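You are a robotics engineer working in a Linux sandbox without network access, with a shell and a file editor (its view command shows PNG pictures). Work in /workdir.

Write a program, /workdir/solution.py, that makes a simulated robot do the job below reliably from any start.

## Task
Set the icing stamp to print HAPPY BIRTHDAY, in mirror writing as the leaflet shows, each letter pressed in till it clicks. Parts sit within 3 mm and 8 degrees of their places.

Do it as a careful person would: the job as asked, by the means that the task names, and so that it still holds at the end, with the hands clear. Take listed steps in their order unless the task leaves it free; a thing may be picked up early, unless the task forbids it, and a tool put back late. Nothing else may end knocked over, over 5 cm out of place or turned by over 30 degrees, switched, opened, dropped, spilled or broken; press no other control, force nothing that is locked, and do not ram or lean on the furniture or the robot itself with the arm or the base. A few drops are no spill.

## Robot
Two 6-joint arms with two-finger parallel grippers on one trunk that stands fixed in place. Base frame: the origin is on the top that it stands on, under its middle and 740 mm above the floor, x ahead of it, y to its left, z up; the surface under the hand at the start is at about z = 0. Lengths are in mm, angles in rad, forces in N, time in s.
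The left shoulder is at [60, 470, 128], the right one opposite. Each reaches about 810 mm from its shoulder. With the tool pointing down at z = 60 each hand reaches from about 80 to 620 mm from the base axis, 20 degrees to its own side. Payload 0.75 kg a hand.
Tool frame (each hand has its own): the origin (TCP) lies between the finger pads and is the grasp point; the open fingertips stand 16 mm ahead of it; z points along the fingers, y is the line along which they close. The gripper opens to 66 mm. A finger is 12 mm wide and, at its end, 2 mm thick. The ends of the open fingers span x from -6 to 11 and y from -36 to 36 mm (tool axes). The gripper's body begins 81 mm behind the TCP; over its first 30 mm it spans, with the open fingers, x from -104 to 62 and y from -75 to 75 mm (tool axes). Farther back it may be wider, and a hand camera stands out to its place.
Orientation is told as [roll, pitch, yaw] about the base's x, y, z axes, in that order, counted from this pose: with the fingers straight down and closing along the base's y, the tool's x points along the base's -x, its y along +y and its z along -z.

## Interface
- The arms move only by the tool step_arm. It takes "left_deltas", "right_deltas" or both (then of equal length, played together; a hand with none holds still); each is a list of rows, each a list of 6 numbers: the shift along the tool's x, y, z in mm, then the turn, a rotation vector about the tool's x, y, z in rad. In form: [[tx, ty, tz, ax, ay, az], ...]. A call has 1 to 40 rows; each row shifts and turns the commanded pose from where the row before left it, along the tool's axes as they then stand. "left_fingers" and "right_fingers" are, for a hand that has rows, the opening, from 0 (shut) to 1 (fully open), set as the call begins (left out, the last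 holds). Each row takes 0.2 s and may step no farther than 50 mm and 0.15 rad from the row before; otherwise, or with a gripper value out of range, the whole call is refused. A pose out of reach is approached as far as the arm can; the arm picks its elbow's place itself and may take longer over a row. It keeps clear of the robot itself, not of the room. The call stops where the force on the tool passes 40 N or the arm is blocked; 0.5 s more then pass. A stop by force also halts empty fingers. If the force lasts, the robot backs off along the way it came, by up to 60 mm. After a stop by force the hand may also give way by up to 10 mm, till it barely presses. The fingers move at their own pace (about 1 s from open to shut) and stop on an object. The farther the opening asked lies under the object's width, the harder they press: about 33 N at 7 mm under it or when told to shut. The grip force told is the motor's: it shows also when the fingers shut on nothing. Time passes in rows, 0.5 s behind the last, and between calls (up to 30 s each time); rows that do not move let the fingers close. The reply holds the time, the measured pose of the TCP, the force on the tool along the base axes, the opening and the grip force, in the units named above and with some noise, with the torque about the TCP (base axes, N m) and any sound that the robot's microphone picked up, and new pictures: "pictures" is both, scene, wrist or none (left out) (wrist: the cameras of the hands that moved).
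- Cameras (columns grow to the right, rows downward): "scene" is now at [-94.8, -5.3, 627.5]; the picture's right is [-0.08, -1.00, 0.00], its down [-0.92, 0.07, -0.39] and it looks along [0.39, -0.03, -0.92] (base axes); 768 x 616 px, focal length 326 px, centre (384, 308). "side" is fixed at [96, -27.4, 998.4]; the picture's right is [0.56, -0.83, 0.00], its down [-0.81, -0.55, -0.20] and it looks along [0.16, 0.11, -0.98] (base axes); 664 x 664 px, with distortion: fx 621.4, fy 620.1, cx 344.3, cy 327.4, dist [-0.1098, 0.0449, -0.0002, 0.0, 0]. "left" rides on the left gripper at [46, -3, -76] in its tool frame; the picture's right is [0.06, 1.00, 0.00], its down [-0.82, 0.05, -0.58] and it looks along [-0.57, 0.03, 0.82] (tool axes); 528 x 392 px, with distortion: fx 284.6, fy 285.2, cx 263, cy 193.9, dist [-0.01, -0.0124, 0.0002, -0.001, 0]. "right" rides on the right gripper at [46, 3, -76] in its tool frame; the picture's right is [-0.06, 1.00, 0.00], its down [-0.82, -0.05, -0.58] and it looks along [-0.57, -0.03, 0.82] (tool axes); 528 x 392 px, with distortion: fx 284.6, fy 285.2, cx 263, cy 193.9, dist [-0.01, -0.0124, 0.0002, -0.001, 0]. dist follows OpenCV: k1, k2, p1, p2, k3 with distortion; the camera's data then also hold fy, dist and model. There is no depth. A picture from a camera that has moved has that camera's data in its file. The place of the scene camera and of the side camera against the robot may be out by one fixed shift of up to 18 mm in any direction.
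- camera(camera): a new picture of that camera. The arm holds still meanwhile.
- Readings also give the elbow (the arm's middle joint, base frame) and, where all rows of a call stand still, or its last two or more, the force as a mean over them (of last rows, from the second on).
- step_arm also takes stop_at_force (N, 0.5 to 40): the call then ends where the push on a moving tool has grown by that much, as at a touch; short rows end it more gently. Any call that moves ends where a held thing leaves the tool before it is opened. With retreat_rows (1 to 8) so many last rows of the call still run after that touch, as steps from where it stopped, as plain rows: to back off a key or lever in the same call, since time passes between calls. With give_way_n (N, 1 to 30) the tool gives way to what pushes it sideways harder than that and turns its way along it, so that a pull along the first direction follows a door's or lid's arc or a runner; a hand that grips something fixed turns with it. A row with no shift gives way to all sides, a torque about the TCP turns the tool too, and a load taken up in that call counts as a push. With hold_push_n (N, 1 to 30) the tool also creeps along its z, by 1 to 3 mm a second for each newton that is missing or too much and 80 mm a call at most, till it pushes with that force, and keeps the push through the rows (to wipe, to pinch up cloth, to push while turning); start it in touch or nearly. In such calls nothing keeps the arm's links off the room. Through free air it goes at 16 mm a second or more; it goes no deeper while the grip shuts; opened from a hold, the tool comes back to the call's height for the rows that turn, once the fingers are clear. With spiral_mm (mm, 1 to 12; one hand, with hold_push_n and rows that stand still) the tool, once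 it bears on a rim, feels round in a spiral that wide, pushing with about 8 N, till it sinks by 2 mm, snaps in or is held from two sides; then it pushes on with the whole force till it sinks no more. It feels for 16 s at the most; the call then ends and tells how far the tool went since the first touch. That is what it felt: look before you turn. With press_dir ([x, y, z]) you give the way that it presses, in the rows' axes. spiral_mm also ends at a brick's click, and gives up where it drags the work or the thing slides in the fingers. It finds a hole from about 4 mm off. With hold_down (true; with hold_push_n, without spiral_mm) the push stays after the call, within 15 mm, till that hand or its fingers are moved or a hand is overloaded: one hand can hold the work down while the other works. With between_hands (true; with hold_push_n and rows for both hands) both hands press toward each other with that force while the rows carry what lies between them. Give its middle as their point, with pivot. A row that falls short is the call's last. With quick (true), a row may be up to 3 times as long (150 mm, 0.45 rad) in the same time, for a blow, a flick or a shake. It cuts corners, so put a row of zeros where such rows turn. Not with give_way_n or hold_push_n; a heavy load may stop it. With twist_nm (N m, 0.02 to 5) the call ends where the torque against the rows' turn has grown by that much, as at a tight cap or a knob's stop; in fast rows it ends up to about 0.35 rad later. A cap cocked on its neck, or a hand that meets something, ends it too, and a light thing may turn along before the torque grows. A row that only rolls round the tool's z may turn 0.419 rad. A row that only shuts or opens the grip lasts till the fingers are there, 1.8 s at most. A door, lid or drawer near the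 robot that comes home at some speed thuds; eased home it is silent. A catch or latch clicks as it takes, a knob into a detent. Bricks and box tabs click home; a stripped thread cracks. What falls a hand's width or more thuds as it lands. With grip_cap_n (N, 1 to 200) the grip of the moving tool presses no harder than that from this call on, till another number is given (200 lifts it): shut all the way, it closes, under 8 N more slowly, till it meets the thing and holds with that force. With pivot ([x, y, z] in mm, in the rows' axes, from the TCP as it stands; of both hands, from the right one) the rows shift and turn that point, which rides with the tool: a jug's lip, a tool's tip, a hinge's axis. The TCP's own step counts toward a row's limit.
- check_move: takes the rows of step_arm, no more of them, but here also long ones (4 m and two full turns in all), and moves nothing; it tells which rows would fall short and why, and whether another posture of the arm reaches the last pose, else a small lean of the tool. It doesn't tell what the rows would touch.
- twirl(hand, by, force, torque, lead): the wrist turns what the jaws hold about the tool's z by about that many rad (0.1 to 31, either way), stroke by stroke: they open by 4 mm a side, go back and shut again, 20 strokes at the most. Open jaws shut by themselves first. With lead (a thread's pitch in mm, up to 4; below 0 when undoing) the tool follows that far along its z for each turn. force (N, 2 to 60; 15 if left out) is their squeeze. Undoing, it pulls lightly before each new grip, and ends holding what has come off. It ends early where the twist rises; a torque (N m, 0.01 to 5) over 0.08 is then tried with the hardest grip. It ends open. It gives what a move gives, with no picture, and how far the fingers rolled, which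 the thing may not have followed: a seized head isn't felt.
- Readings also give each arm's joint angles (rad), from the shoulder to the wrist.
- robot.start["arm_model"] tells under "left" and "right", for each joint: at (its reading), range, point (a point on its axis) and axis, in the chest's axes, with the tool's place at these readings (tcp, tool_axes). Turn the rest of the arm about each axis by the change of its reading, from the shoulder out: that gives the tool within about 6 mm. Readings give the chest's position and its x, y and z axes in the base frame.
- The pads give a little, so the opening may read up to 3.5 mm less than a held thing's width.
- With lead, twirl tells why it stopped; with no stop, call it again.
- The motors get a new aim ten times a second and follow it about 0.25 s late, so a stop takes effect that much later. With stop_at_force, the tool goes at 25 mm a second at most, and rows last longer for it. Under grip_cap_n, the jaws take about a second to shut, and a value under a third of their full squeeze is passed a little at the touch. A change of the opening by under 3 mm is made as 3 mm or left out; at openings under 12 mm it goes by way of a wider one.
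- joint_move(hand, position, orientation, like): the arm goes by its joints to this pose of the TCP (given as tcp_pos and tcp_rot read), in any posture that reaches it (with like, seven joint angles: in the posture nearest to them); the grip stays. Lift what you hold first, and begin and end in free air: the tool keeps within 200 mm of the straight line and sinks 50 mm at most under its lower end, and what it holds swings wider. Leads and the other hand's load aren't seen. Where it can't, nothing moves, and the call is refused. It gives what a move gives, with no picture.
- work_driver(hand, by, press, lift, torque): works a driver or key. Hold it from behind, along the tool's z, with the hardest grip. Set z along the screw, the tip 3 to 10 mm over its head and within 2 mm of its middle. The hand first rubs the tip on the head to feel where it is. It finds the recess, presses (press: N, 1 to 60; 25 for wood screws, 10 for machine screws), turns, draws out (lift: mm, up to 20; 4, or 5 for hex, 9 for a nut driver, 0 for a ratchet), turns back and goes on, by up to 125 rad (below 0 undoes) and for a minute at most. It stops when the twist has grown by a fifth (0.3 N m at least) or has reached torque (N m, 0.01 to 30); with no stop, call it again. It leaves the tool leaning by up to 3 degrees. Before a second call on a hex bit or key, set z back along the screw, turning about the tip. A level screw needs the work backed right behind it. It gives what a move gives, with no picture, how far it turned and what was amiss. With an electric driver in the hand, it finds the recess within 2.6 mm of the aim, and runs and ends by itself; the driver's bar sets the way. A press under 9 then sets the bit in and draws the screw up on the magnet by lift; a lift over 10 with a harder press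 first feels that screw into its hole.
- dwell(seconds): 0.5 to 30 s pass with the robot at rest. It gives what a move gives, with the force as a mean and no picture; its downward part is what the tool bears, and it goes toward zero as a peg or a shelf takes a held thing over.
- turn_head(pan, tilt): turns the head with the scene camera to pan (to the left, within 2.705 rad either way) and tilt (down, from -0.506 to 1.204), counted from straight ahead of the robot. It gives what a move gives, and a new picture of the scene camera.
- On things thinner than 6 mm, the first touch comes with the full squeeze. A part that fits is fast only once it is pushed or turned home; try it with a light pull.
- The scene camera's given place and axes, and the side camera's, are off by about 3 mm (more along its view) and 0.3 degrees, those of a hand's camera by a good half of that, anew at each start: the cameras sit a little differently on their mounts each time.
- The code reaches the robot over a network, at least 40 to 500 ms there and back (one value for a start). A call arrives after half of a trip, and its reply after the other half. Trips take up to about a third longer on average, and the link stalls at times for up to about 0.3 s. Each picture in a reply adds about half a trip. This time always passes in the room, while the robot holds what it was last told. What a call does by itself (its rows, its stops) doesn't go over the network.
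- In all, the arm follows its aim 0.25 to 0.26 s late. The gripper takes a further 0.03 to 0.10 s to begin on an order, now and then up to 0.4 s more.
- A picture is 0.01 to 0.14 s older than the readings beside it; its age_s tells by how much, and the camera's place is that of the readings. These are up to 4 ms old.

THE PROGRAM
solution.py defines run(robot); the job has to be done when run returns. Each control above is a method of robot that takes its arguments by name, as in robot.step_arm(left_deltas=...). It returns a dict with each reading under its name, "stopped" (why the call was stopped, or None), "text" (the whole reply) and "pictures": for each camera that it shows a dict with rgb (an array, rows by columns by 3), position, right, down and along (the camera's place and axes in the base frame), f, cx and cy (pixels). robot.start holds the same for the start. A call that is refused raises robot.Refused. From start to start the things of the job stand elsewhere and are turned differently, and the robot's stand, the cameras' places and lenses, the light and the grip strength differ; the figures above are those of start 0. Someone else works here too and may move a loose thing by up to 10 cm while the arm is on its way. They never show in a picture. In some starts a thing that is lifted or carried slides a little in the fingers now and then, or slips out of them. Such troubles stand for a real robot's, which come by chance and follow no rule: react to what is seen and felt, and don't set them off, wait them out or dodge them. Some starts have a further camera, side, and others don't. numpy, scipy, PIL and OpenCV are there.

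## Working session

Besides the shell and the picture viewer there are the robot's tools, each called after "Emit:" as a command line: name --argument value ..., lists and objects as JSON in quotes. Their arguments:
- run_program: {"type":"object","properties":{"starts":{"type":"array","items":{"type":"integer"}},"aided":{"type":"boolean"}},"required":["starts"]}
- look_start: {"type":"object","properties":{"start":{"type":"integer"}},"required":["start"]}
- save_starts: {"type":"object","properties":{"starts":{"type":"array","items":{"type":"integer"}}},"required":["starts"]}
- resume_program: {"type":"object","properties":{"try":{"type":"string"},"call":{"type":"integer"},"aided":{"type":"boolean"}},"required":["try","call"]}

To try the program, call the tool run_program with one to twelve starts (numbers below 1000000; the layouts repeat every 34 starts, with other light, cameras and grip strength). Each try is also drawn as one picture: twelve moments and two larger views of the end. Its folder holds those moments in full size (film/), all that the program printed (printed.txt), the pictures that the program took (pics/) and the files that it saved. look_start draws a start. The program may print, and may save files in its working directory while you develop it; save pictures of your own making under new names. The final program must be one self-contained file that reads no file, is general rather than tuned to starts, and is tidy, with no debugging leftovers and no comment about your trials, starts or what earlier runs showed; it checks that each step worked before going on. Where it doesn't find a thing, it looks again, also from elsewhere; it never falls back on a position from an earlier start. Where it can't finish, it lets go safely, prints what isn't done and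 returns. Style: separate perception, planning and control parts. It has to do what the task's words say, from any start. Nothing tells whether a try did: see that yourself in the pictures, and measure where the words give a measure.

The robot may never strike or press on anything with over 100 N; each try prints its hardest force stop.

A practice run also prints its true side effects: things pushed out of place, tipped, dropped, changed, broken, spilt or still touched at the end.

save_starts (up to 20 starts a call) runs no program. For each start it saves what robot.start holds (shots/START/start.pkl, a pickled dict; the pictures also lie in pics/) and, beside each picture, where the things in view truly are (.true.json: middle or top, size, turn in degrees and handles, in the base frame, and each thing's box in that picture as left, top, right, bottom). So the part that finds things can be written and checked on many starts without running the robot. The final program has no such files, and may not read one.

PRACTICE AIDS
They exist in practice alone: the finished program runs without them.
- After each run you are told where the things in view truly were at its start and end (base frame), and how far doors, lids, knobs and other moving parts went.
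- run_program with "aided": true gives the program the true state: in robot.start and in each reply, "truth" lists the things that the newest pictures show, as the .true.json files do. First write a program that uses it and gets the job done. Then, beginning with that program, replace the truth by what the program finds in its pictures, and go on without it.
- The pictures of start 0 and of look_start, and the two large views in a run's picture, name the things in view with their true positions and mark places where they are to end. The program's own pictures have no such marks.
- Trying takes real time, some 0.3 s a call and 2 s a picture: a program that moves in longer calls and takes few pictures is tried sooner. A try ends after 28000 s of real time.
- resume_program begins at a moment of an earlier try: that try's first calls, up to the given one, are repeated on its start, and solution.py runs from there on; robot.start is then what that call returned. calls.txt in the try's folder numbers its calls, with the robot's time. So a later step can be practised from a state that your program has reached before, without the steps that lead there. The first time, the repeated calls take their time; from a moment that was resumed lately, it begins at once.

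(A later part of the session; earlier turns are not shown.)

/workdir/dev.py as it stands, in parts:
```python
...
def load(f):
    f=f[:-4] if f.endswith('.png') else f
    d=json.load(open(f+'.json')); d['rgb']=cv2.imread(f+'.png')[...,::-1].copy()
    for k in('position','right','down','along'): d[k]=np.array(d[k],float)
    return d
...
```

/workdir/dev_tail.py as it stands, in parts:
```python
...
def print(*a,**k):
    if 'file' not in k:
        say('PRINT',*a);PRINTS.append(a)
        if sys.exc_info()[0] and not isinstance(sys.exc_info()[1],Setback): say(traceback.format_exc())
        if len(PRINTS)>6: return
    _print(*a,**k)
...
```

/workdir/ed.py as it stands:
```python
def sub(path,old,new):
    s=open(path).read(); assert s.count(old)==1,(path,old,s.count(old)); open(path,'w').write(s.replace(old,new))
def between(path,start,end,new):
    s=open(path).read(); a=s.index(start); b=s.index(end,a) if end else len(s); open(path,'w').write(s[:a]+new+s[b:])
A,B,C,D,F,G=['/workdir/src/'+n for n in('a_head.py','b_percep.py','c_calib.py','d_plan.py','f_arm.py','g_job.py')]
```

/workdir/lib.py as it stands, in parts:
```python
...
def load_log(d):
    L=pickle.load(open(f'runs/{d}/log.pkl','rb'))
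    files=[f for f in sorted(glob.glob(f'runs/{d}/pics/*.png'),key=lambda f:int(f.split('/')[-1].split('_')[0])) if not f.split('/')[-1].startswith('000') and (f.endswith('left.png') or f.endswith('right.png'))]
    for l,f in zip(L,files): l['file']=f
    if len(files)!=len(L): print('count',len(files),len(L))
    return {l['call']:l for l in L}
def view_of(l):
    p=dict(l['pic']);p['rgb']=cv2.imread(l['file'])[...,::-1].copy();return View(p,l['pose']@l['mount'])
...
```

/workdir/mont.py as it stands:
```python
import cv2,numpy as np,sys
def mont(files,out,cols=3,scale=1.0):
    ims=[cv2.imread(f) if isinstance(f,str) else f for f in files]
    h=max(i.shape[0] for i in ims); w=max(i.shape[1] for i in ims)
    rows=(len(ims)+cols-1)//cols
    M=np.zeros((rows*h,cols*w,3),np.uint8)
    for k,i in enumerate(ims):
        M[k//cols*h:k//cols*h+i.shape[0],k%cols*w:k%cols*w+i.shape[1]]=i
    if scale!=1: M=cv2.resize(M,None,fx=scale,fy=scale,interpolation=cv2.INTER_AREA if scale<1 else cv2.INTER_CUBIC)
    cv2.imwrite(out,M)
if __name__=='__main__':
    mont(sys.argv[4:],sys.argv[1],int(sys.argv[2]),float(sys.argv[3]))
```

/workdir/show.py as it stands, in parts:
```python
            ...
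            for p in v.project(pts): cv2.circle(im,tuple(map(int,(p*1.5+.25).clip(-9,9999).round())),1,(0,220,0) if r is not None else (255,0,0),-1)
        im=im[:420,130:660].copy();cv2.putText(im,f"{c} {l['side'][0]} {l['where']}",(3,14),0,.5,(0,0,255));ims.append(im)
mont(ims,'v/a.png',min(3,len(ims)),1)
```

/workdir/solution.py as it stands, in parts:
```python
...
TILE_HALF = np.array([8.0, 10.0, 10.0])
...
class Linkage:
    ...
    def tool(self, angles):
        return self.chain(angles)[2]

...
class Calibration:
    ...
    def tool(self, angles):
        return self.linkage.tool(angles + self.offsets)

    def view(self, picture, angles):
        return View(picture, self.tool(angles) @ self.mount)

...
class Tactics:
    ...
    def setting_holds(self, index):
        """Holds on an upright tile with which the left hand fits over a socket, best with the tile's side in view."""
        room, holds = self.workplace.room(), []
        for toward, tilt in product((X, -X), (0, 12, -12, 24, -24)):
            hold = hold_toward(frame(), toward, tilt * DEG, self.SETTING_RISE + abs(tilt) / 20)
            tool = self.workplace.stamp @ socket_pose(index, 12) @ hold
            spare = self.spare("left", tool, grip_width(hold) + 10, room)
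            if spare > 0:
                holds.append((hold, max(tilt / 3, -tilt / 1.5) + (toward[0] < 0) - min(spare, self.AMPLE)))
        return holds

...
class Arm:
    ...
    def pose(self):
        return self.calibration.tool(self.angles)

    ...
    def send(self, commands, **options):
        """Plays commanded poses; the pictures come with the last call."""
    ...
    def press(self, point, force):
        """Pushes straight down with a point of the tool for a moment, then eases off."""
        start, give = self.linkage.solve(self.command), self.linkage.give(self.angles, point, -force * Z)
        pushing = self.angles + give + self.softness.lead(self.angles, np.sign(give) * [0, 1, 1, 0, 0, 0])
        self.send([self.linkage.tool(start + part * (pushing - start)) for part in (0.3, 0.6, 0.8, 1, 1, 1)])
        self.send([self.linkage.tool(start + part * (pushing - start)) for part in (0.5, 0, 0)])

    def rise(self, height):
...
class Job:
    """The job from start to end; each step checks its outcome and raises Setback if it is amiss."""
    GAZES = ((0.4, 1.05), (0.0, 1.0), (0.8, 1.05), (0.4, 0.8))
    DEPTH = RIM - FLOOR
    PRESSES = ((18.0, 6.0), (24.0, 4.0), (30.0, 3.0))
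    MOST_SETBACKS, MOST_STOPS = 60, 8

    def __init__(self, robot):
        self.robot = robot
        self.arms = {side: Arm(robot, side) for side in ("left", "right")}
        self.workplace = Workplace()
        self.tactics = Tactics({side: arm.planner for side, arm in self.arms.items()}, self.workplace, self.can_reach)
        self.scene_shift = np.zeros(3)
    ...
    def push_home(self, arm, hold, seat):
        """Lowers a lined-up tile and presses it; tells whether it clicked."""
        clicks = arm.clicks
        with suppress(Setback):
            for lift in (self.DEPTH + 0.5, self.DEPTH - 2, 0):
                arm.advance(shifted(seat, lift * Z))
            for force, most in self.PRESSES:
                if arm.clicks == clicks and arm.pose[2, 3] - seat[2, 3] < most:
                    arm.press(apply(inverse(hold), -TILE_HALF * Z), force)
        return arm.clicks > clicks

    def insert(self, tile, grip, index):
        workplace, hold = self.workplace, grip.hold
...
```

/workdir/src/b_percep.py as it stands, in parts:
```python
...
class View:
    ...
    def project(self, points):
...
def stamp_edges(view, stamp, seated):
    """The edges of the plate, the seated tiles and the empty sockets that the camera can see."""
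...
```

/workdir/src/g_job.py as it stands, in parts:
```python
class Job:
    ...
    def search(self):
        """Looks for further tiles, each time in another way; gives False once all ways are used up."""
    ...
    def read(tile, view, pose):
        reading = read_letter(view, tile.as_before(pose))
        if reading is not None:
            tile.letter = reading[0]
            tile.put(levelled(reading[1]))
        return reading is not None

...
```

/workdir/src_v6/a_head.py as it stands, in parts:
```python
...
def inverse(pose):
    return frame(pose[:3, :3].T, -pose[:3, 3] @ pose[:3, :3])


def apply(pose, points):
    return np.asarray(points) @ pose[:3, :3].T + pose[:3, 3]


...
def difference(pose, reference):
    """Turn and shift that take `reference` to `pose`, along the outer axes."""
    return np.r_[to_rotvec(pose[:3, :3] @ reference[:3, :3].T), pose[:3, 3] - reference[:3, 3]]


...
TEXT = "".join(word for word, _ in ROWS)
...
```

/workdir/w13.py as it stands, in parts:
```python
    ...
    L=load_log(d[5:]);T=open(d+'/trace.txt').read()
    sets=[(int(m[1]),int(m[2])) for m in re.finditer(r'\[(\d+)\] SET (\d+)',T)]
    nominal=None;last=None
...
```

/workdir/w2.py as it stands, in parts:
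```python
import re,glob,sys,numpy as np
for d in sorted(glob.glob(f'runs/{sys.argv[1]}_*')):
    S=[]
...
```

Emit:
run_program --starts '[117,105,151,139,185,173]' --aided true

```text
start 117: the program ran to its end; ended at 1874 s after 1080 calls; force stops 1, the hardest at 47 N; side effects: none; picture: runs/027_start117/film.png
truly, at the start (base frame, mm): icing stamp middle [185.0, 280.0, 17.0], turned -19.0 degrees; h-letter tile middle [304.0, 90.0, 8.0], turned 177.0 degrees; a-letter tile middle [422.0, 449.0, 8.0], turned -57.0 degrees; p-letter tile middle [347.0, 220.0, 8.0], turned -11.0 degrees; p-letter tile middle [357.0, 107.0, 8.0], turned 102.0 degrees; y-letter tile middle [457.0, 123.0, 8.0], turned 4.0 degrees; b-letter tile middle [581.0, -143.0, 8.0], turned 83.0 degrees; i-letter tile middle [262.0, -40.0, 8.0], turned -74.0 degrees; r-letter tile middle [315.0, 46.0, 8.0], turned -84.0 degrees; t-letter tile middle [283.0, 387.0, 8.0], turned -77.0 degrees; h-letter tile middle [307.0, 154.0, 8.0], turned -167.0 degrees; d-letter tile middle [396.0, 349.0, 8.0], turned 82.0 degrees; a-letter tile middle [137.0, 33.0, 8.0], turned 171.0 degrees; y-letter tile middle [421.0, 24.0, 8.0], turned 167.0 degrees; roller handle middle [385.0, -460.0, 103.0], turned -90.0 degrees; zigzag ring middle [356.0, -588.0, 5.0], turned 90.0 degrees
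truly, at the end (base frame, mm): icing stamp middle [195.0, 294.0, 17.0], turned -23.0 degrees; h-letter tile middle [175.0, 276.0, 37.0], turned -25.0 degrees; a-letter tile middle [133.0, 295.0, 37.0], turned -25.0 degrees; p-letter tile middle [205.0, 316.0, 37.0], turned -24.0 degrees; p-letter tile middle [184.0, 325.0, 37.0], turned -23.0 degrees; y-letter tile middle [163.0, 334.0, 37.0], turned -25.0 degrees; b-letter tile middle [260.0, 240.0, 37.0], turned -23.0 degrees; i-letter tile middle [239.0, 249.0, 37.0], turned -23.0 degrees; r-letter tile middle [217.0, 258.0, 37.0], turned -24.0 degrees; t-letter tile middle [196.0, 267.0, 37.0], turned -23.0 degrees; h-letter tile middle [247.0, 298.0, 37.0], turned -23.0 degrees; d-letter tile middle [154.0, 286.0, 37.0], turned -25.0 degrees; a-letter tile middle [226.0, 307.0, 37.0], turned -24.0 degrees; y-letter tile middle [112.0, 304.0, 37.0], turned -25.0 degrees; roller handle middle [385.0, -460.0, 103.0], turned -90.0 degrees; e-letter tile middle [338.0, 354.0, 11.0], turned 85.0 degrees
Setback: the stamp is not where it was.
Setback: the stamp is not where it was.
Setback: a tile is not where it was.
Setback: the tile is not to be seen in the fingers.
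Setback: the stamp is not where it was.
Done: every letter of HAPPY BIRTHDAY has clicked into its socket.
seated 13 prints 6

start 105: the program ran to its end; ended at 1449 s after 899 calls; force stops 0; side effects: none; picture: runs/027_start105/film.png
truly, at the start (base frame, mm): icing stamp middle [138.0, 209.0, 17.0], turned 28.0 degrees; h-letter tile middle [268.0, 330.0, 8.0], turned 113.0 degrees; a-letter tile middle [285.0, 271.0, 8.0], turned -174.0 degrees; p-letter tile middle [445.0, -27.0, 8.0], turned -8.0 degrees; p-letter tile middle [347.0, 39.0, 8.0], turned 54.0 degrees; y-letter tile middle [133.0, 64.0, 8.0], turned -82.0 degrees; b-letter tile middle [342.0, 163.0, 8.0], turned 20.0 degrees; i-letter tile middle [324.0, 110.0, 8.0], turned 8.0 degrees; r-letter tile middle [238.0, 39.0, 8.0], turned -65.0 degrees; t-letter tile middle [390.0, 210.0, 8.0], turned 100.0 degrees; h-letter tile middle [273.0, -60.0, 8.0], turned -151.0 degrees; d-letter tile middle [247.0, 501.0, 8.0], turned -120.0 degrees; a-letter tile middle [336.0, 307.0, 8.0], turned -153.0 degrees; y-letter tile middle [101.0, -20.0, 8.0], turned -21.0 degrees; leaflet middle [539.0, -410.0, 133.0], turned -90.0 degrees; roller handle middle [285.0, -410.0, 103.0], turned -90.0 degrees
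truly, at the end (base frame, mm): icing stamp middle [138.0, 210.0, 17.0], turned 28.0 degrees; h-letter tile middle [167.0, 252.0, 37.0], turned 28.0 degrees; a-letter tile middle [147.0, 242.0, 37.0], turned 28.0 degrees; p-letter tile middle [106.0, 220.0, 37.0], turned 29.0 degrees; p-letter tile middle [127.0, 231.0, 37.0], turned 28.0 degrees; y-letter tile middle [86.0, 209.0, 37.0], turned 28.0 degrees; b-letter tile middle [220.0, 226.0, 37.0], turned 28.0 degrees; i-letter tile middle [200.0, 216.0, 37.0], turned 28.0 degrees; r-letter tile middle [180.0, 205.0, 37.0], turned 28.0 degrees; t-letter tile middle [159.0, 194.0, 37.0], turned 28.0 degrees; h-letter tile middle [139.0, 183.0, 37.0], turned 28.0 degrees; d-letter tile middle [119.0, 172.0, 37.0], turned 28.0 degrees; a-letter tile middle [98.0, 161.0, 37.0], turned 28.0 degrees; y-letter tile middle [78.0, 150.0, 37.0], turned 28.0 degrees; roller handle middle [285.0, -410.0, 103.0], turned -90.0 degrees; e-letter tile middle [238.0, 404.0, 11.0], turned 85.0 degrees
Setback: no tile is to be made out at [ 7. 82.].
Done: every letter of HAPPY BIRTHDAY has clicked into its socket.
seated 13 prints 2

start 151: the program ran to its end; ended at 1523 s after 922 calls; force stops 0; side effects: none; picture: runs/027_start151/film.png
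truly, at the start (base frame, mm): icing stamp middle [185.0, 280.0, 17.0], turned -19.0 degrees; h-letter tile middle [304.0, 90.0, 8.0], turned 177.0 degrees; a-letter tile middle [422.0, 449.0, 8.0], turned -57.0 degrees; p-letter tile middle [347.0, 220.0, 8.0], turned -11.0 degrees; p-letter tile middle [357.0, 107.0, 8.0], turned 102.0 degrees; y-letter tile middle [457.0, 123.0, 8.0], turned 4.0 degrees; b-letter tile middle [581.0, -143.0, 8.0], turned 83.0 degrees; i-letter tile middle [262.0, -40.0, 8.0], turned -74.0 degrees; r-letter tile middle [315.0, 46.0, 8.0], turned -84.0 degrees; t-letter tile middle [283.0, 387.0, 8.0], turned -77.0 degrees; h-letter tile middle [307.0, 154.0, 8.0], turned -167.0 degrees; d-letter tile middle [396.0, 349.0, 8.0], turned 82.0 degrees; a-letter tile middle [137.0, 33.0, 8.0], turned 171.0 degrees; y-letter tile middle [421.0, 24.0, 8.0], turned 167.0 degrees; roller handle middle [385.0, -460.0, 103.0], turned -90.0 degrees; zigzag ring middle [356.0, -588.0, 5.0], turned 90.0 degrees
truly, at the end (base frame, mm): icing stamp middle [145.0, 270.0, 17.0], turned -19.0 degrees; h-letter tile middle [126.0, 251.0, 37.0], turned -20.0 degrees; a-letter tile middle [83.0, 266.0, 37.0], turned -21.0 degrees; p-letter tile middle [153.0, 292.0, 37.0], turned -20.0 degrees; p-letter tile middle [131.0, 300.0, 37.0], turned -20.0 degrees; y-letter tile middle [110.0, 308.0, 37.0], turned -20.0 degrees; b-letter tile middle [213.0, 220.0, 37.0], turned -20.0 degrees; i-letter tile middle [191.0, 228.0, 37.0], turned -19.0 degrees; r-letter tile middle [170.0, 236.0, 37.0], turned -19.0 degrees; t-letter tile middle [148.0, 243.0, 37.0], turned -20.0 degrees; h-letter tile middle [197.0, 277.0, 37.0], turned -20.0 degrees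; d-letter tile middle [105.0, 259.0, 37.0], turned -20.0 degrees; a-letter tile middle [175.0, 285.0, 37.0], turned -20.0 degrees; y-letter tile middle [61.0, 274.0, 37.0], turned -21.0 degrees; roller handle middle [385.0, -460.0, 103.0], turned -90.0 degrees; e-letter tile middle [338.0, 354.0, 11.0], turned 85.0 degrees
Setback: the stamp is not where it was.
Setback: no tile is to be made out at [ 89. 353.].
Done: every letter of HAPPY BIRTHDAY has clicked into its socket.
seated 13 prints 3

start 139: the program ran to its end; ended at 1507 s after 935 calls; force stops 0; side effects: none; picture: runs/027_start139/film.png
truly, at the start (base frame, mm): icing stamp middle [138.0, 209.0, 17.0], turned 28.0 degrees; h-letter tile middle [268.0, 330.0, 8.0], turned 113.0 degrees; a-letter tile middle [285.0, 271.0, 8.0], turned -174.0 degrees; p-letter tile middle [445.0, -27.0, 8.0], turned -8.0 degrees; p-letter tile middle [347.0, 39.0, 8.0], turned 54.0 degrees; y-letter tile middle [133.0, 64.0, 8.0], turned -82.0 degrees; b-letter tile middle [342.0, 163.0, 8.0], turned 20.0 degrees; i-letter tile middle [324.0, 110.0, 8.0], turned 8.0 degrees; r-letter tile middle [238.0, 39.0, 8.0], turned -65.0 degrees; t-letter tile middle [390.0, 210.0, 8.0], turned 100.0 degrees; h-letter tile middle [273.0, -60.0, 8.0], turned -151.0 degrees; d-letter tile middle [247.0, 501.0, 8.0], turned -120.0 degrees; a-letter tile middle [336.0, 307.0, 8.0], turned -153.0 degrees; y-letter tile middle [101.0, -20.0, 8.0], turned -21.0 degrees; leaflet middle [539.0, -410.0, 133.0], turned -90.0 degrees; roller handle middle [285.0, -410.0, 103.0], turned -90.0 degrees
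truly, at the end (base frame, mm): icing stamp middle [137.0, 210.0, 17.0], turned 29.0 degrees; h-letter tile middle [166.0, 253.0, 37.0], turned 29.0 degrees; a-letter tile middle [145.0, 242.0, 37.0], turned 29.0 degrees; p-letter tile middle [105.0, 220.0, 37.0], turned 29.0 degrees; p-letter tile middle [125.0, 231.0, 37.0], turned 29.0 degrees; y-letter tile middle [85.0, 208.0, 37.0], turned 29.0 degrees; b-letter tile middle [219.0, 227.0, 37.0], turned 29.0 degrees; i-letter tile middle [199.0, 216.0, 37.0], turned 29.0 degrees; r-letter tile middle [179.0, 205.0, 37.0], turned 29.0 degrees; t-letter tile middle [158.0, 194.0, 37.0], turned 29.0 degrees; h-letter tile middle [138.0, 183.0, 37.0], turned 29.0 degrees; d-letter tile middle [118.0, 172.0, 37.0], turned 29.0 degrees; a-letter tile middle [98.0, 161.0, 37.0], turned 30.0 degrees; y-letter tile middle [78.0, 150.0, 37.0], turned 29.0 degrees; roller handle middle [285.0, -410.0, 103.0], turned -90.0 degrees; e-letter tile middle [238.0, 404.0, 11.0], turned 85.0 degrees
Setback: no tile is to be made out at [ 6. 83.].
Done: every letter of HAPPY BIRTHDAY has clicked into its socket.
seated 13 prints 2

start 185: the program ran to its end; ended at 1552 s after 1002 calls; force stops 0; side effects: none; picture: runs/027_start185/film.png
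truly, at the start (base frame, mm): icing stamp middle [185.0, 280.0, 17.0], turned -19.0 degrees; h-letter tile middle [304.0, 90.0, 8.0], turned 177.0 degrees; a-letter tile middle [422.0, 449.0, 8.0], turned -57.0 degrees; p-letter tile middle [347.0, 220.0, 8.0], turned -11.0 degrees; p-letter tile middle [357.0, 107.0, 8.0], turned 102.0 degrees; y-letter tile middle [457.0, 123.0, 8.0], turned 4.0 degrees; b-letter tile middle [581.0, -143.0, 8.0], turned 83.0 degrees; i-letter tile middle [262.0, -40.0, 8.0], turned -74.0 degrees; r-letter tile middle [315.0, 46.0, 8.0], turned -84.0 degrees; t-letter tile middle [283.0, 387.0, 8.0], turned -77.0 degrees; h-letter tile middle [307.0, 154.0, 8.0], turned -167.0 degrees; d-letter tile middle [396.0, 349.0, 8.0], turned 82.0 degrees; a-letter tile middle [137.0, 33.0, 8.0], turned 171.0 degrees; y-letter tile middle [421.0, 24.0, 8.0], turned 167.0 degrees; roller handle middle [385.0, -460.0, 103.0], turned -90.0 degrees; zigzag ring middle [356.0, -588.0, 5.0], turned 90.0 degrees
truly, at the end (base frame, mm): icing stamp middle [190.0, 287.0, 17.0], turned -19.0 degrees; h-letter tile middle [172.0, 268.0, 37.0], turned -19.0 degrees; a-letter tile middle [128.0, 283.0, 37.0], turned -21.0 degrees; p-letter tile middle [198.0, 310.0, 37.0], turned -20.0 degrees; p-letter tile middle [176.0, 317.0, 37.0], turned -20.0 degrees; y-letter tile middle [155.0, 325.0, 37.0], turned -19.0 degrees; b-letter tile middle [259.0, 238.0, 37.0], turned -19.0 degrees; i-letter tile middle [237.0, 246.0, 37.0], turned -19.0 degrees; r-letter tile middle [215.0, 253.0, 37.0], turned -19.0 degrees; t-letter tile middle [194.0, 261.0, 37.0], turned -20.0 degrees; h-letter tile middle [242.0, 295.0, 37.0], turned -19.0 degrees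; d-letter tile middle [150.0, 276.0, 37.0], turned -19.0 degrees; a-letter tile middle [220.0, 302.0, 37.0], turned -19.0 degrees; y-letter tile middle [106.0, 291.0, 37.0], turned -19.0 degrees; roller handle middle [385.0, -460.0, 103.0], turned -90.0 degrees; e-letter tile middle [338.0, 354.0, 11.0], turned 85.0 degrees
Setback: the stamp is not where it was.
Setback: the stamp is not where it was.
Setback: the stamp is not where it was.
Setback: the stamp is not where it was.
Done: every letter of HAPPY BIRTHDAY has clicked into its socket.
seated 13 prints 5

start 173: the program ran to its end; ended at 1422 s after 973 calls; force stops 0; side effects: none; picture: runs/027_start173/film.png
truly, at the start (base frame, mm): icing stamp middle [138.0, 209.0, 17.0], turned 28.0 degrees; h-letter tile middle [268.0, 330.0, 8.0], turned 113.0 degrees; a-letter tile middle [284.0, 272.0, 8.0], turned -174.0 degrees; p-letter tile middle [445.0, -27.0, 8.0], turned -8.0 degrees; p-letter tile middle [347.0, 39.0, 8.0], turned 54.0 degrees; y-letter tile middle [133.0, 64.0, 8.0], turned -82.0 degrees; b-letter tile middle [342.0, 163.0, 8.0], turned 20.0 degrees; i-letter tile middle [324.0, 110.0, 8.0], turned 8.0 degrees; r-letter tile middle [238.0, 39.0, 8.0], turned -65.0 degrees; t-letter tile middle [390.0, 210.0, 8.0], turned 100.0 degrees; h-letter tile middle [273.0, -60.0, 8.0], turned -151.0 degrees; d-letter tile middle [247.0, 501.0, 8.0], turned -120.0 degrees; a-letter tile middle [336.0, 308.0, 8.0], turned -153.0 degrees; y-letter tile middle [101.0, -20.0, 8.0], turned -21.0 degrees; l-letter tile middle [304.0, -4.0, 11.0], turned -97.0 degrees; v-letter tile middle [177.0, 50.0, 11.0], turned 93.0 degrees
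truly, at the end (base frame, mm): icing stamp middle [133.0, 211.0, 17.0], turned 29.0 degrees; h-letter tile middle [161.0, 255.0, 37.0], turned 29.0 degrees; a-letter tile middle [141.0, 243.0, 37.0], turned 29.0 degrees; p-letter tile middle [101.0, 221.0, 37.0], turned 28.0 degrees; p-letter tile middle [121.0, 232.0, 37.0], turned 28.0 degrees; y-letter tile middle [81.0, 210.0, 37.0], turned 29.0 degrees; b-letter tile middle [215.0, 229.0, 37.0], turned 29.0 degrees; i-letter tile middle [195.0, 218.0, 37.0], turned 29.0 degrees; r-letter tile middle [174.0, 207.0, 37.0], turned 29.0 degrees; t-letter tile middle [154.0, 196.0, 37.0], turned 29.0 degrees; h-letter tile middle [134.0, 185.0, 37.0], turned 29.0 degrees; d-letter tile middle [114.0, 174.0, 37.0], turned 29.0 degrees; a-letter tile middle [94.0, 163.0, 37.0], turned 28.0 degrees; y-letter tile middle [74.0, 151.0, 37.0], turned 28.0 degrees; roller handle middle [285.0, -410.0, 103.0], turned -90.0 degrees; e-letter tile middle [238.0, 404.0, 11.0], turned 85.0 degrees
Setback: a tile is not where it was.
Setback: no tile is to be made out at [282. -59.].
Done: every letter of HAPPY BIRTHDAY has clicked into its socket.
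seated 13 prints 3
```

```bash
cd /workdir && for r in 027_start117 027_start185 027_start151; do echo == $r; grep -v "stops so far" runs/$r/trace.txt | grep -B7 "PRINT Setback" | grep -v "read \|evidence" | cut -c1-170; done | head -130; grep -n "stopped" runs/027_start117/trace.txt | cut -c1-200
```

```text
== 027_start117
[527] SET 4 Y [426.5 147.9]
[530]    take tile (41, 44) [-0.5  0.8 -0.7 -1.2 -1.9  0.2]
[531]      settle (1.5,) 1 [ 0.3 -0.3 -0.3 -1.1 -0.9  0.1]
[532]      settle (1.5,) 1 [ 0.1 -0.1  0.2  0.7  0.1  0.1]
[537]    sight_socket tile (44, 49) [-0.4 -2.2  0.6  1.4 -0.6  2. ]
[537]    fit_stamp_nearby stamp (83, 124) [ 0.7 -0.7  0.2 -0.  -0.5 -0.6]
[537] PRINT Setback: the stamp is not where it was.
--
[555] SET 4 Y [424.4 146.1]
[558]    take tile (43, 46) [-0.3 -0.4 -0.3 -0.  -1.   0.9]
[560]      settle (1.5,) 2 [ 0.1 -0.1 -0.2 -0.7  0.1 -0.7]
[561]      settle (1.5,) 1 [0.2 0.3 0.1 0.1 0.8 0.4]
[566]    sight_socket tile (41, 47) [-0.4 -1.7  0.3 -0.8  0.3 -2.8]
[566]    fit_stamp_nearby stamp (106, 122) [ 0.3 -0.3  0.1 -1.1  0.  -0. ]
[566] PRINT Setback: the stamp is not where it was.
--
[709]    take tile (43, 49) [-0.1  0.2 -0.5 -1.4 -0.5  6.7]
[710]      settle (1.5,) 1 [ 0.   0.2  0.2 -0.9 -0.2 -1.4]
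[711]      settle (1.5,) 1 [ 0.2  0.2  0.3 -0.3 -0.4 -1.4]
[716]      settle (2.0,) 1 [-0.1 -0.1  0.3 -0.1  0.1 -0. ]
[717]      settle (2.0,) 1 [-0.1  0.1 -0.  -1.2  1.1  1. ]
[726] move [406.  18.] None ('left', 7.9, 'U', array([424., 162.]))
[729]    take tile None 
[729] PRINT Setback: a tile is not where it was.
--
[930]    advance bottom [-0.5  0.3  4.8] [0.  0.1 0.2] force [ 3.1 -1.3  6.3] w 18.9
[931]    advance bottom [-0.5  0.3  4.7] [0.  0.1 0.1] force [ 3.5  1.2 18. ] w 18.9
[932]    press bottom [ 7.3  6.8 -2.3] [ 1.6 -2.5 -2.3] force [-0.8 -7.2 17.7] w 19.0
[933]    press bottom [ 0.3  0.8 -0.8] [ 0.6 -0.  -0. ] force [1.  1.9 1.2] w 19.0
[934]    press bottom [ 6.4  5.2 -4. ] [ 2.  -2.8 -2.7] force [-6.3 -7.  38.1] w 19.2
[935]    press bottom [ 0.5 -0.2 -3. ] [ 0.5 -0.2  0. ] force [ 3.  -3.   2.5] w 19.0
[938]    sight_socket tile None 
[938] PRINT Setback: the tile is not to be seen in the fingers.
--
[999] SET 11 A [440.2 398.3]
[1002]    take tile (42, 44) [-0.1 -0.9 -1.1  0.6 -0.5 -0.2]
[1003]      settle (1.5,) 1 [-0.1 -0.  -0.3 -0.3 -0.6 -0.5]
[1004]      settle (1.5,) 1 [ 0.  -0.1  0.1 -0.7  0.6  0.4]
[1009]    sight_socket tile (44, 46) [ 0.3 -1.4  0.7 -1.   0.2  2. ]
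[1009]    fit_stamp_nearby stamp None 
[1009] PRINT Setback: the stamp is not where it was.
== 027_start185
[539]    fit_stamp_nearby stamp (89, 104) [ 0.3 -0.4 -0.  -0.8  0.2  0.3]
[539]      stamp at [187.5 286.3   0.3] -18.9
[539]      hold [ 0.   4.3 -0.9  0.8  0.1 -0.7]
[540]      settle (1.5,) 1 [-0.1 -0.3 -0.   0.4 -0.2  0. ]
[541]    sight_socket tile (40, 47) [ 0.1  1.7  0.2  0.3 -0.2  0.9]
[541]    fit_stamp_nearby stamp (66, 75) [ 0.1 -0.1 -2.  -0.2 -0.7  0.1]
[541] PRINT Setback: the stamp is not where it was.
--
[568]    fit_stamp_nearby stamp (91, 104) [ 0.3 -0.4 -0.  -0.2  0.1  0.5]
[568]      stamp at [187.3 286.3   0.5] -19.0
[568]      hold [-0.9  2.6 -0.4  1.6  0.3 -0.3]
[569]      settle (1.5,) 1 [ 0.3  0.2 -0.1 -0.2  0.4 -0.1]
[570]    sight_socket tile (42, 49) [ 0.5 -0.9 -0.2 -0.1  0.1 -0.2]
[570]    fit_stamp_nearby stamp (71, 80) [ 0.2 -0.3  0.1 -0.8  0.2  0.2]
[570] PRINT Setback: the stamp is not where it was.
--
[920] SET 12 Y [388.4 108.2]
[924]    take tile (49, 49) [-0.2 -0.3 -0.1 -0.2 -0.   0. ]
[925]      settle (1.5,) 1 [-0.3  0.1  0.2 -0.7 -0.8  0.7]
[926]      settle (1.5,) 1 [-0.1  0.1  0.1 -0.5 -0.   0.3]
[932]    sight_socket tile (45, 45) [-0.2 -0.4  0.2 -0.4  0.2  0. ]
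[932]    fit_stamp_nearby stamp None 
[932] PRINT Setback: the stamp is not where it was.
--
[950] SET 12 Y [368.7 126.2]
[953]    take tile (49, 49) [ 0.1 -0.1 -0.7  0.5  0.9  0.2]
[954]      settle (1.5,) 1 [ 0.1  0.1  0.3 -0.5 -0.1  0.5]
[955]      settle (1.5,) 1 [ 0.1  0.1  0.2 -0.1 -0.5  0.1]
[961]    sight_socket tile (44, 44) [ 0.6 -0.7 -0.1 -0.3  0.1 -0. ]
[961]    fit_stamp_nearby stamp None 
[961] PRINT Setback: the stamp is not where it was.
== 027_start151
[185] SET 0 H [303.2 163.2]
[188]    take tile (47, 49) [-0.6  1.   0.6 -0.1  0.1 -0.1]
[189]      settle (1.5,) 1 [-0.1 -0.1  0.  -0.8  0.  -0.5]
[190]      settle (1.5,) 1 [-0.2 -0.1  0.2  0.4  0.1 -0.6]
[195]    sight_socket tile (45, 45) [ 0.3  1.7 -0.2  0.8 -0.3  0.7]
[195]    fit_stamp_nearby stamp (56, 56) [ 0.   0.4 -0.3 -0.1 -0.4  0.5]
[195] PRINT Setback: the stamp is not where it was.
[198] spots 17 [[578, -142], [409, -52], [262, -40], [281, 2], [421, 25], [138, 34], [315, 48], [304, 92], [359, 109], [459, 124], [398, 350], [425, 451], [89, 353]] [523
[204]      settle (2.0,) 1 [-0.2 -0.1  0.   0.4  0.1 -0.8]
[205]      settle (2.0,) 1 [ 0.1  0.1  0.   0.2 -0.  -0.9]
[210]    inspect rest None 
[213]    inspect rest None 
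[213] PRINT Setback: no tile is to be made out at [ 89. 353.].
582:[936]    reply step_arm stopped in row 5 (left hand): the force on the tool passed its limit at 47 N (the readings are from after the stop); the commanded pose is now the measured one ['stops so f
```

```bash
cd /workdir && rm -f v/a.png; cat > show3.py <<'EOF'
exec(open('lib.py').read())
ims=[]
for a in sys.argv[1:]:
    d,cs=a.split(':');L=load_log(d)
    for c in cs.split(','):
        l=L[int(c)];v=view_of(l);im=cv2.imread(l['file'])
        P=l['stamp']
        pts=apply(P,np.vstack([np.zeros((1,3))]+[e.points for e in stamp_edges(v,P,l['seated'])]))
        for p in v.project(pts): cv2.circle(im,tuple(map(int,p.clip(-9,9999).round())),1,(255,0,0),-1)
        for k,g,r in l['fits']:
            if k=='stamp': print(d,c,'guess-expected',difference(g,P)*[57,57,57,1,1,1],r is not None and difference(r,P)*[57,57,57,1,1,1])
        cv2.putText(im,f"{c} {l['side'][0]} {l['where']}",(3,14),0,.5,(0,0,255));ims.append(im)
mont(ims,'v/a.png',min(3,len(ims)),1)
EOF
python show3.py 027_start117:537,566,1009 027_start185:541,932,961; grep -v "stops so far" runs/027_start117/trace.txt | awk -F'[][]' '($2>=915 && $2<=936)' | grep -v "read " | cut -c1-200
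```

```text
027_start117 537 guess-expected [  0.   0.   0. -42.  15.   0.] [  0.67  -0.69   0.16 -42.04  14.5   -0.58]
027_start117 566 guess-expected [  0.   0.   0. -21.   8.   0.] [  0.31  -0.28   0.07 -22.1    8.03  -0.01]
027_start117 1009 guess-expected [0.   0.   1.99 2.   1.   0.  ] False
027_start185 541 guess-expected [  0.     0.     1.99 -22.     8.     0.  ] [  0.08  -0.15   0.01 -22.22   7.29   0.06]
027_start185 932 guess-expected [0.   0.   3.98 2.   4.   0.  ] False
027_start185 961 guess-expected [0.   0.   3.98 2.   4.   0.  ] False
[917]    take tile (45, 49) [ 0.3  0.6 -0.7  0.  -0.3  1. ]
[918]      settle (1.5,) 1 [-0.2  0.   0.3  0.9  0.1  0.5]
[919]      settle (1.5,) 1 [-0.2  0.1  0.2  0.2 -1.   0.2]
[925]    sight_socket tile (39, 44) [-1.3 -3.4  0.2  3.7 -2.   1.3]
[925]    fit_stamp_nearby stamp (60, 72) [ 0.1 -0.2 -0.1  0.7  0.2  1. ]
[925]      stamp at [187.  289.1   1. ] -20.0
[925]      hold [ 0.1  3.7 -0.2 -3.   0.6 -1.2]
[926]      settle (1.5,) 1 [ 0.  -0.2 -0.  -0.3  0.4  1.4]
[927]    sight_socket tile (33, 48) [-1.4 -4.3 -0.2 -3.8  1.9 -4.3]
[927]    fit_stamp_nearby stamp (49, 65) [ 0.3 -0.2  0.   0.9  0.1  0.9]
[927]      stamp at [186.9 289.2   0.9] -20.0
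[927]      hold [-0.   8.2 -0.   3.1  0.2  2.6]
[928]      settle (0.7,) 1 [-0.2 -0.2  0.2 -0.4  0.5 -0.4]
[929]    advance bottom [-0.8  0.7  8.3] [0.2 0.4 0.1] force [-4.8  3.8 -0.8] w 18.9
[930]    advance bottom [-0.5  0.3  4.8] [0.  0.1 0.2] force [ 3.1 -1.3  6.3] w 18.9
[931]    advance bottom [-0.5  0.3  4.7] [0.  0.1 0.1] force [ 3.5  1.2 18. ] w 18.9
[932]    press bottom [ 7.3  6.8 -2.3] [ 1.6 -2.5 -2.3] force [-0.8 -7.2 17.7] w 19.0
[933]    press bottom [ 0.3  0.8 -0.8] [ 0.6 -0.  -0. ] force [1.  1.9 1.2] w 19.0
[934]    press bottom [ 6.4  5.2 -4. ] [ 2.  -2.8 -2.7] force [-6.3 -7.  38.1] w 19.2
[935]    press bottom [ 0.5 -0.2 -3. ] [ 0.5 -0.2  0. ] force [ 3.  -3.   2.5] w 19.0
```

View /workdir/v/a.png

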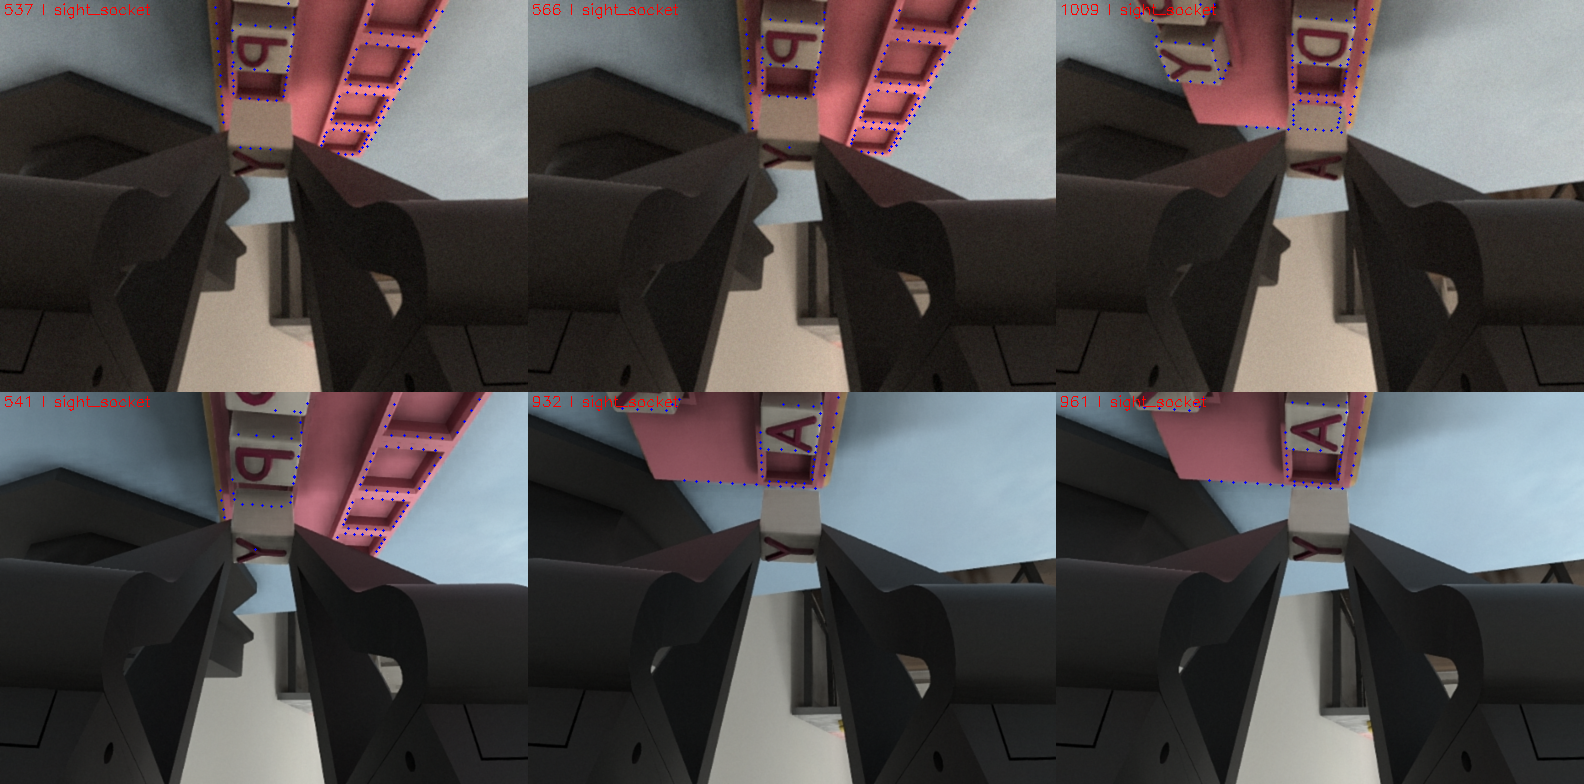

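```bash
cd /workdir && cat > w15.py <<'EOF'
import re,glob,numpy as np
rows=[]
for d in sorted(glob.glob('runs/02[67]_*')):
    T=[l for l in open(d+'/trace.txt') if 'stops so far' not in l or 'snap' in l]
    last=None;n=0
    for i,l in enumerate(T):
        m=re.search(r'\[(\d+)\]\s+(advance|press) bottom \[([^\]]*)\] \[[^\]]*\] force \[([^\]]*)\]',l)
        if not m: continue
        b=np.array(m[3].split(),float);f=np.array(m[4].split(),float)
        if m[2]=='advance': last=(b,f);n=0
        else:
            if n%2==0: rows.append((d[5:],m[1],n//2,last[0][2],last[1][2],'snap' in T[i-1],b,f[2]))
            else: last=(b,f)
            n+=1
first=[r for r in rows if r[2]==0]
for lo,hi in((-9,0),(0,1),(1,2),(2,3),(3,4),(4,5),(5,7)):
    s=[r for r in first if lo<=r[3]<hi];print(lo,hi,len(s),sum(r[5] for r in s))
for r in rows:
    if r[3]>2.5 or r[2]>0 or not r[5]: print(r)
EOF
python w15.py
```

```text
-9 0 12 11
0 1 98 94
1 2 46 44
2 3 0 0
3 4 4 1
4 5 4 1
5 7 2 0
('026_start117', '408', 0, np.float64(4.8), np.float64(21.6), False, array([0.8, 1. , 4.4]), np.float64(29.6))
('026_start117', '422', 0, np.float64(1.0), np.float64(7.7), False, array([-0.2,  0.4,  0.3]), np.float64(29.7))
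('026_start117', '424', 1, np.float64(0.6), np.float64(8.5), False, array([ 0.5,  0.6, -0.8]), np.float64(36.0))
('026_start117', '496', 0, np.float64(5.5), np.float64(23.4), False, array([1.1, 0.5, 5. ]), np.float64(26.6))
('026_start117', '506', 0, np.float64(5.1), np.float64(24.6), False, array([0.2, 0.4, 4.9]), np.float64(29.0))
('026_start117', '941', 0, np.float64(4.8), np.float64(24.5), False, array([ 1.2, -0.3,  4.2]), np.float64(24.7))
('026_start117', '958', 0, np.float64(3.6), np.float64(19.9), False, array([-0.1,  0.1,  3.4]), np.float64(25.2))
('026_start117', '960', 1, np.float64(3.3), np.float64(22.0), False, array([-0. ,  0.1,  2.9]), np.float64(29.9))
('026_start117', '972', 0, np.float64(0.6), np.float64(8.5), False, array([0.3, 0.8, 0.5]), np.float64(23.1))
('026_start117', '974', 1, np.float64(0.5), np.float64(8.3), False, array([0.2, 0.9, 0.3]), np.float64(21.7))
('026_start117', '976', 2, np.float64(0.4), np.float64(7.1), False, array([-0.4,  0.7, -0.9]), np.float64(31.1))
('026_start117', '994', 0, np.float64(0.2), np.float64(11.0), False, array([ 0.4,  0. , -0.2]), np.float64(25.7))
('026_start117', '996', 1, np.float64(-0.1), np.float64(1.2), False, array([-0.1,  3.9, -1.5]), np.float64(24.1))
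('026_start117', '998', 2, np.float64(-1.6), np.float64(1.7), False, array([ 0.7,  6.3, -3.2]), np.float64(32.1))
('026_start117', '1015', 0, np.float64(-0.3), np.float64(4.2), False, array([-0.8,  1. , -1.4]), np.float64(16.6))
('026_start117', '1017', 1, np.float64(-2.2), np.float64(3.7), False, array([-2.2,  2.1, -3.3]), np.float64(24.1))
('026_start117', '1019', 2, np.float64(-3.1), np.float64(-0.7), False, array([-3.8,  2.9, -3.5]), np.float64(29.9))
('026_start117', '1089', 0, np.float64(0.9), np.float64(6.7), False, array([ 1.3,  3.2, -0.3]), np.float64(23.8))
('026_start119', '798', 0, np.float64(0.1), np.float64(3.3), False, array([ 0.7, -0.1, -2. ]), np.float64(18.3))
('026_start133', '856', 0, np.float64(4.2), np.float64(12.5), True, array([ 1., -0., -0.]), np.float64(12.2))
('027_start117', '932', 0, np.float64(4.7), np.float64(18.0), False, array([ 7.3,  6.8, -2.3]), np.float64(17.7))
('027_start117', '934', 1, np.float64(-0.8), np.float64(1.2), False, array([ 6.4,  5.2, -4. ]), np.float64(38.1))
('027_start173', '548', 0, np.float64(3.6), np.float64(17.1), False, array([ 0.8,  1.2, -0.7]), np.float64(12.0))
('027_start173', '550', 1, np.float64(-0.6), np.float64(7.5), True, array([ 0.8,  0.9, -1.9]), np.float64(28.7))
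('027_start173', '698', 0, np.float64(3.5), np.float64(14.2), False, array([ 0.8,  0.2, -0.8]), np.float64(9.8))
('027_start173', '700', 1, np.float64(-0.5), np.float64(4.6), True, array([ 1. , -0.1, -1.5]), np.float64(25.7))
('027_start185', '207', 0, np.float64(1.2), np.float64(5.0), False, array([0.2, 1.1, 0.6]), np.float64(14.5))
('027_start185', '209', 1, np.float64(0.8), np.float64(8.1), True, array([ 0.2,  1.2, -0.5]), np.float64(21.6))
('027_start185', '789', 0, np.float64(3.2), np.float64(14.1), True, array([ 0.4, -0.1,  2.2]), np.float64(22.0))
```

```bash
cd /workdir && cat > w16.py <<'EOF'
exec(open('lib.py').read())
import re
np.set_printoptions(precision=1)
for d in sorted(glob.glob(f'runs/{sys.argv[1]}_*')):
    L=pickle.load(open(d+'/log.pkl','rb'));T=open(d+'/trace.txt').read()
    sets=[(int(m[1]),int(m[2])) for m in re.finditer(r'\[(\d+)\] SET (\d+)',T)];out={}
    for l in L:
        if l['where']!='sight_socket': continue
        st=[s for s in sets if s[0]<l['call']][-1]
        if st not in out:
            h=inverse(l['fits'][0][1])@l['pose'];out[st]=[TEXT[st[1]]+f"{np.degrees(np.arcsin(-h[2,0])):+.0f}".replace('+0','').replace('-0','')]
        out[st].append('.' if all(f[2] is not None for f in l['fits']) else 'x')
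    print(d[5:],' '.join(''.join(v) for v in out.values()))
EOF
python w16.py 027; python w16.py 026 | head -1
```

```text
027_start105 H.. A.. P.. P.. Y.. B.. I.. R.. T.. H.. D.. A.. Y..
027_start117 H.. A+12.. P+12.. P+24.. Y+24. Y+24. Y-24.. B.. I.. R.. T+12.. H+12.. D+24..x D+24.. A+24x A+24.. Y+24..
027_start139 H.. A.. P.. P.. Y.. B.. I.. R.. T.. H.. D.. A.. Y..
027_start151 H. H+12.. A+12.. P+24.. P+24.. Y-24.. B.. I.. R.. T+12.. H+12.. D+24.. A+24.. Y-24..
027_start173 H.. A.. P.. P.. Y.. B.. I.. R.. T.. H.. D.. A.. Y..
027_start185 H.. A+12.. P+12.. P+24.. Y+24.. Y+24.. Y-24.. B.. I.. R.. T.. H+12.. D-12.. A+24.. Y+24x Y+24x Y-24..
026_start117 H.. A-12.. P-12....x P-12.. P-24....x P-12.. Y-24.. B.. I.. R.. T-12.. H-12.. D-24.......... D-12.. A-24.. Y-24..
```

```bash
cd /workdir && cat > e20.py <<'EOF'
from ed import *
sub(D,'''        """Holds on an upright tile with which the left hand fits over a socket, best with the tile's side in view."""
        room, holds = self.workplace.room(), []
        for toward, tilt in product((X, -X), (0, 12, -12, 24, -24)):''','''        """Holds on an upright tile with which the left hand fits over a socket; a lowered camera sees least."""
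        room, holds = self.workplace.room(), []
        for toward, (tilt, cost) in product((X, -X), ((0, 0), (12, 4), (-12, 4), (-24, 8), (24, 16))):''')
sub(D,'max(tilt / 3, -tilt / 1.5) + (toward[0] < 0)','cost + (toward[0] < 0)')
sub(F,'''        """Pushes straight down with a point of the tool for a moment, then eases off."""
        start, give''','''        """Pushes straight down with a point of the tool and eases off; gives how far that point slid sideways."""
        before = apply(self.pose, point)
        start, give''')
sub(F,'''        self.send([self.linkage.tool(start + part * (pushing - start)) for part in (0.5, 0, 0)])
''','''        slide = np.linalg.norm((apply(self.pose, point) - before)[:2])
        self.send([self.linkage.tool(start + part * (pushing - start)) for part in (0.5, 0, 0)])
        return slide
''')
sub(G,'''            for force, most in self.PRESSES:
                if arm.clicks == clicks and arm.pose[2, 3] - seat[2, 3] < most:
                    arm.press(apply(inverse(hold), -TILE_HALF * Z), force)
''','''            for force, most in self.PRESSES:
                if arm.clicks > clicks or not -3 < arm.pose[2, 3] - seat[2, 3] < most:
                    break
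                if arm.press(apply(inverse(hold), -TILE_HALF * Z), force) > 4:
                    break
''')
sub(G,'PRESSES = ((18.0, 6.0)','PRESSES = ((18.0, 5.0)')
EOF
python e20.py && python build.py dev_tail.py && cat build.py && awk 'length>120' solution.py | wc -l; python - <<'EOF'
import glob
for f in sorted(glob.glob('/workdir/src/*.py')):
    for i,l in enumerate(open(f),1):
        if len(l.rstrip('\n'))>120: print(f[-10:],i,len(l.rstrip()),l.strip()[:70])
EOF
```

```text
import glob,sys
parts=sorted(glob.glob('/workdir/src/*.py'))+sys.argv[1:]
open('/workdir/solution.py','w').write(''.join(open(p).read() for p in parts).rstrip()+'\n')
26
/a_head.py 263 122 back, front = np.interp(rise, known, [-1.1, -8.2, -21, -26, -26]), np.
_percep.py 268 123 groups = [tile_edges(view, stamp @ socket_pose(index), count=4).shifte
_percep.py 386 121 scores = (np.clip((inner - outer) / 0.15, -1, 1) * (np.minimum(inner, 
_percep.py 494 124 trials += likeliest_poses(view, [frame(rot_z(yaw) @ rest, (*near, rest
_percep.py 504 124 return fit.pose[:2, 3] if fit and fit.share > 0.75 and view.shows(appl
c_calib.py 32 128 misses = [weight @ difference(self.linkage.tool(angles + offsets) @ se
c_calib.py 42 123 misses = [each.misses(offsets, placed(unknown)) for each, offsets in z
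/d_plan.py 33 124 UNSEEN_SOLIDS = [Solid(frame(origin=(300, 698, 0)), (900, 100, 1200)),
/d_plan.py 254 127 return next((other for other in self.tiles if other is not tile and np
/d_plan.py 262 128 return min((tile for tile in self.tiles if tile.letter in (letter, Non
/d_plan.py 331 123 options = (frame(rotation, centre - rotation @ [20 - 0.33 * far, 0, fa
/d_plan.py 400 123 return [(hold_toward(tile.pose, rot_z(skew * DEG) @ toward, tilt * DEG
/d_plan.py 445 123 best = [max(self.grips("left", pose, holds, room), key=lambda grip: gr
c/f_arm.py 195 124 reply = self.robot.check_move(**{f"{self.side}_deltas": rows_through([
```

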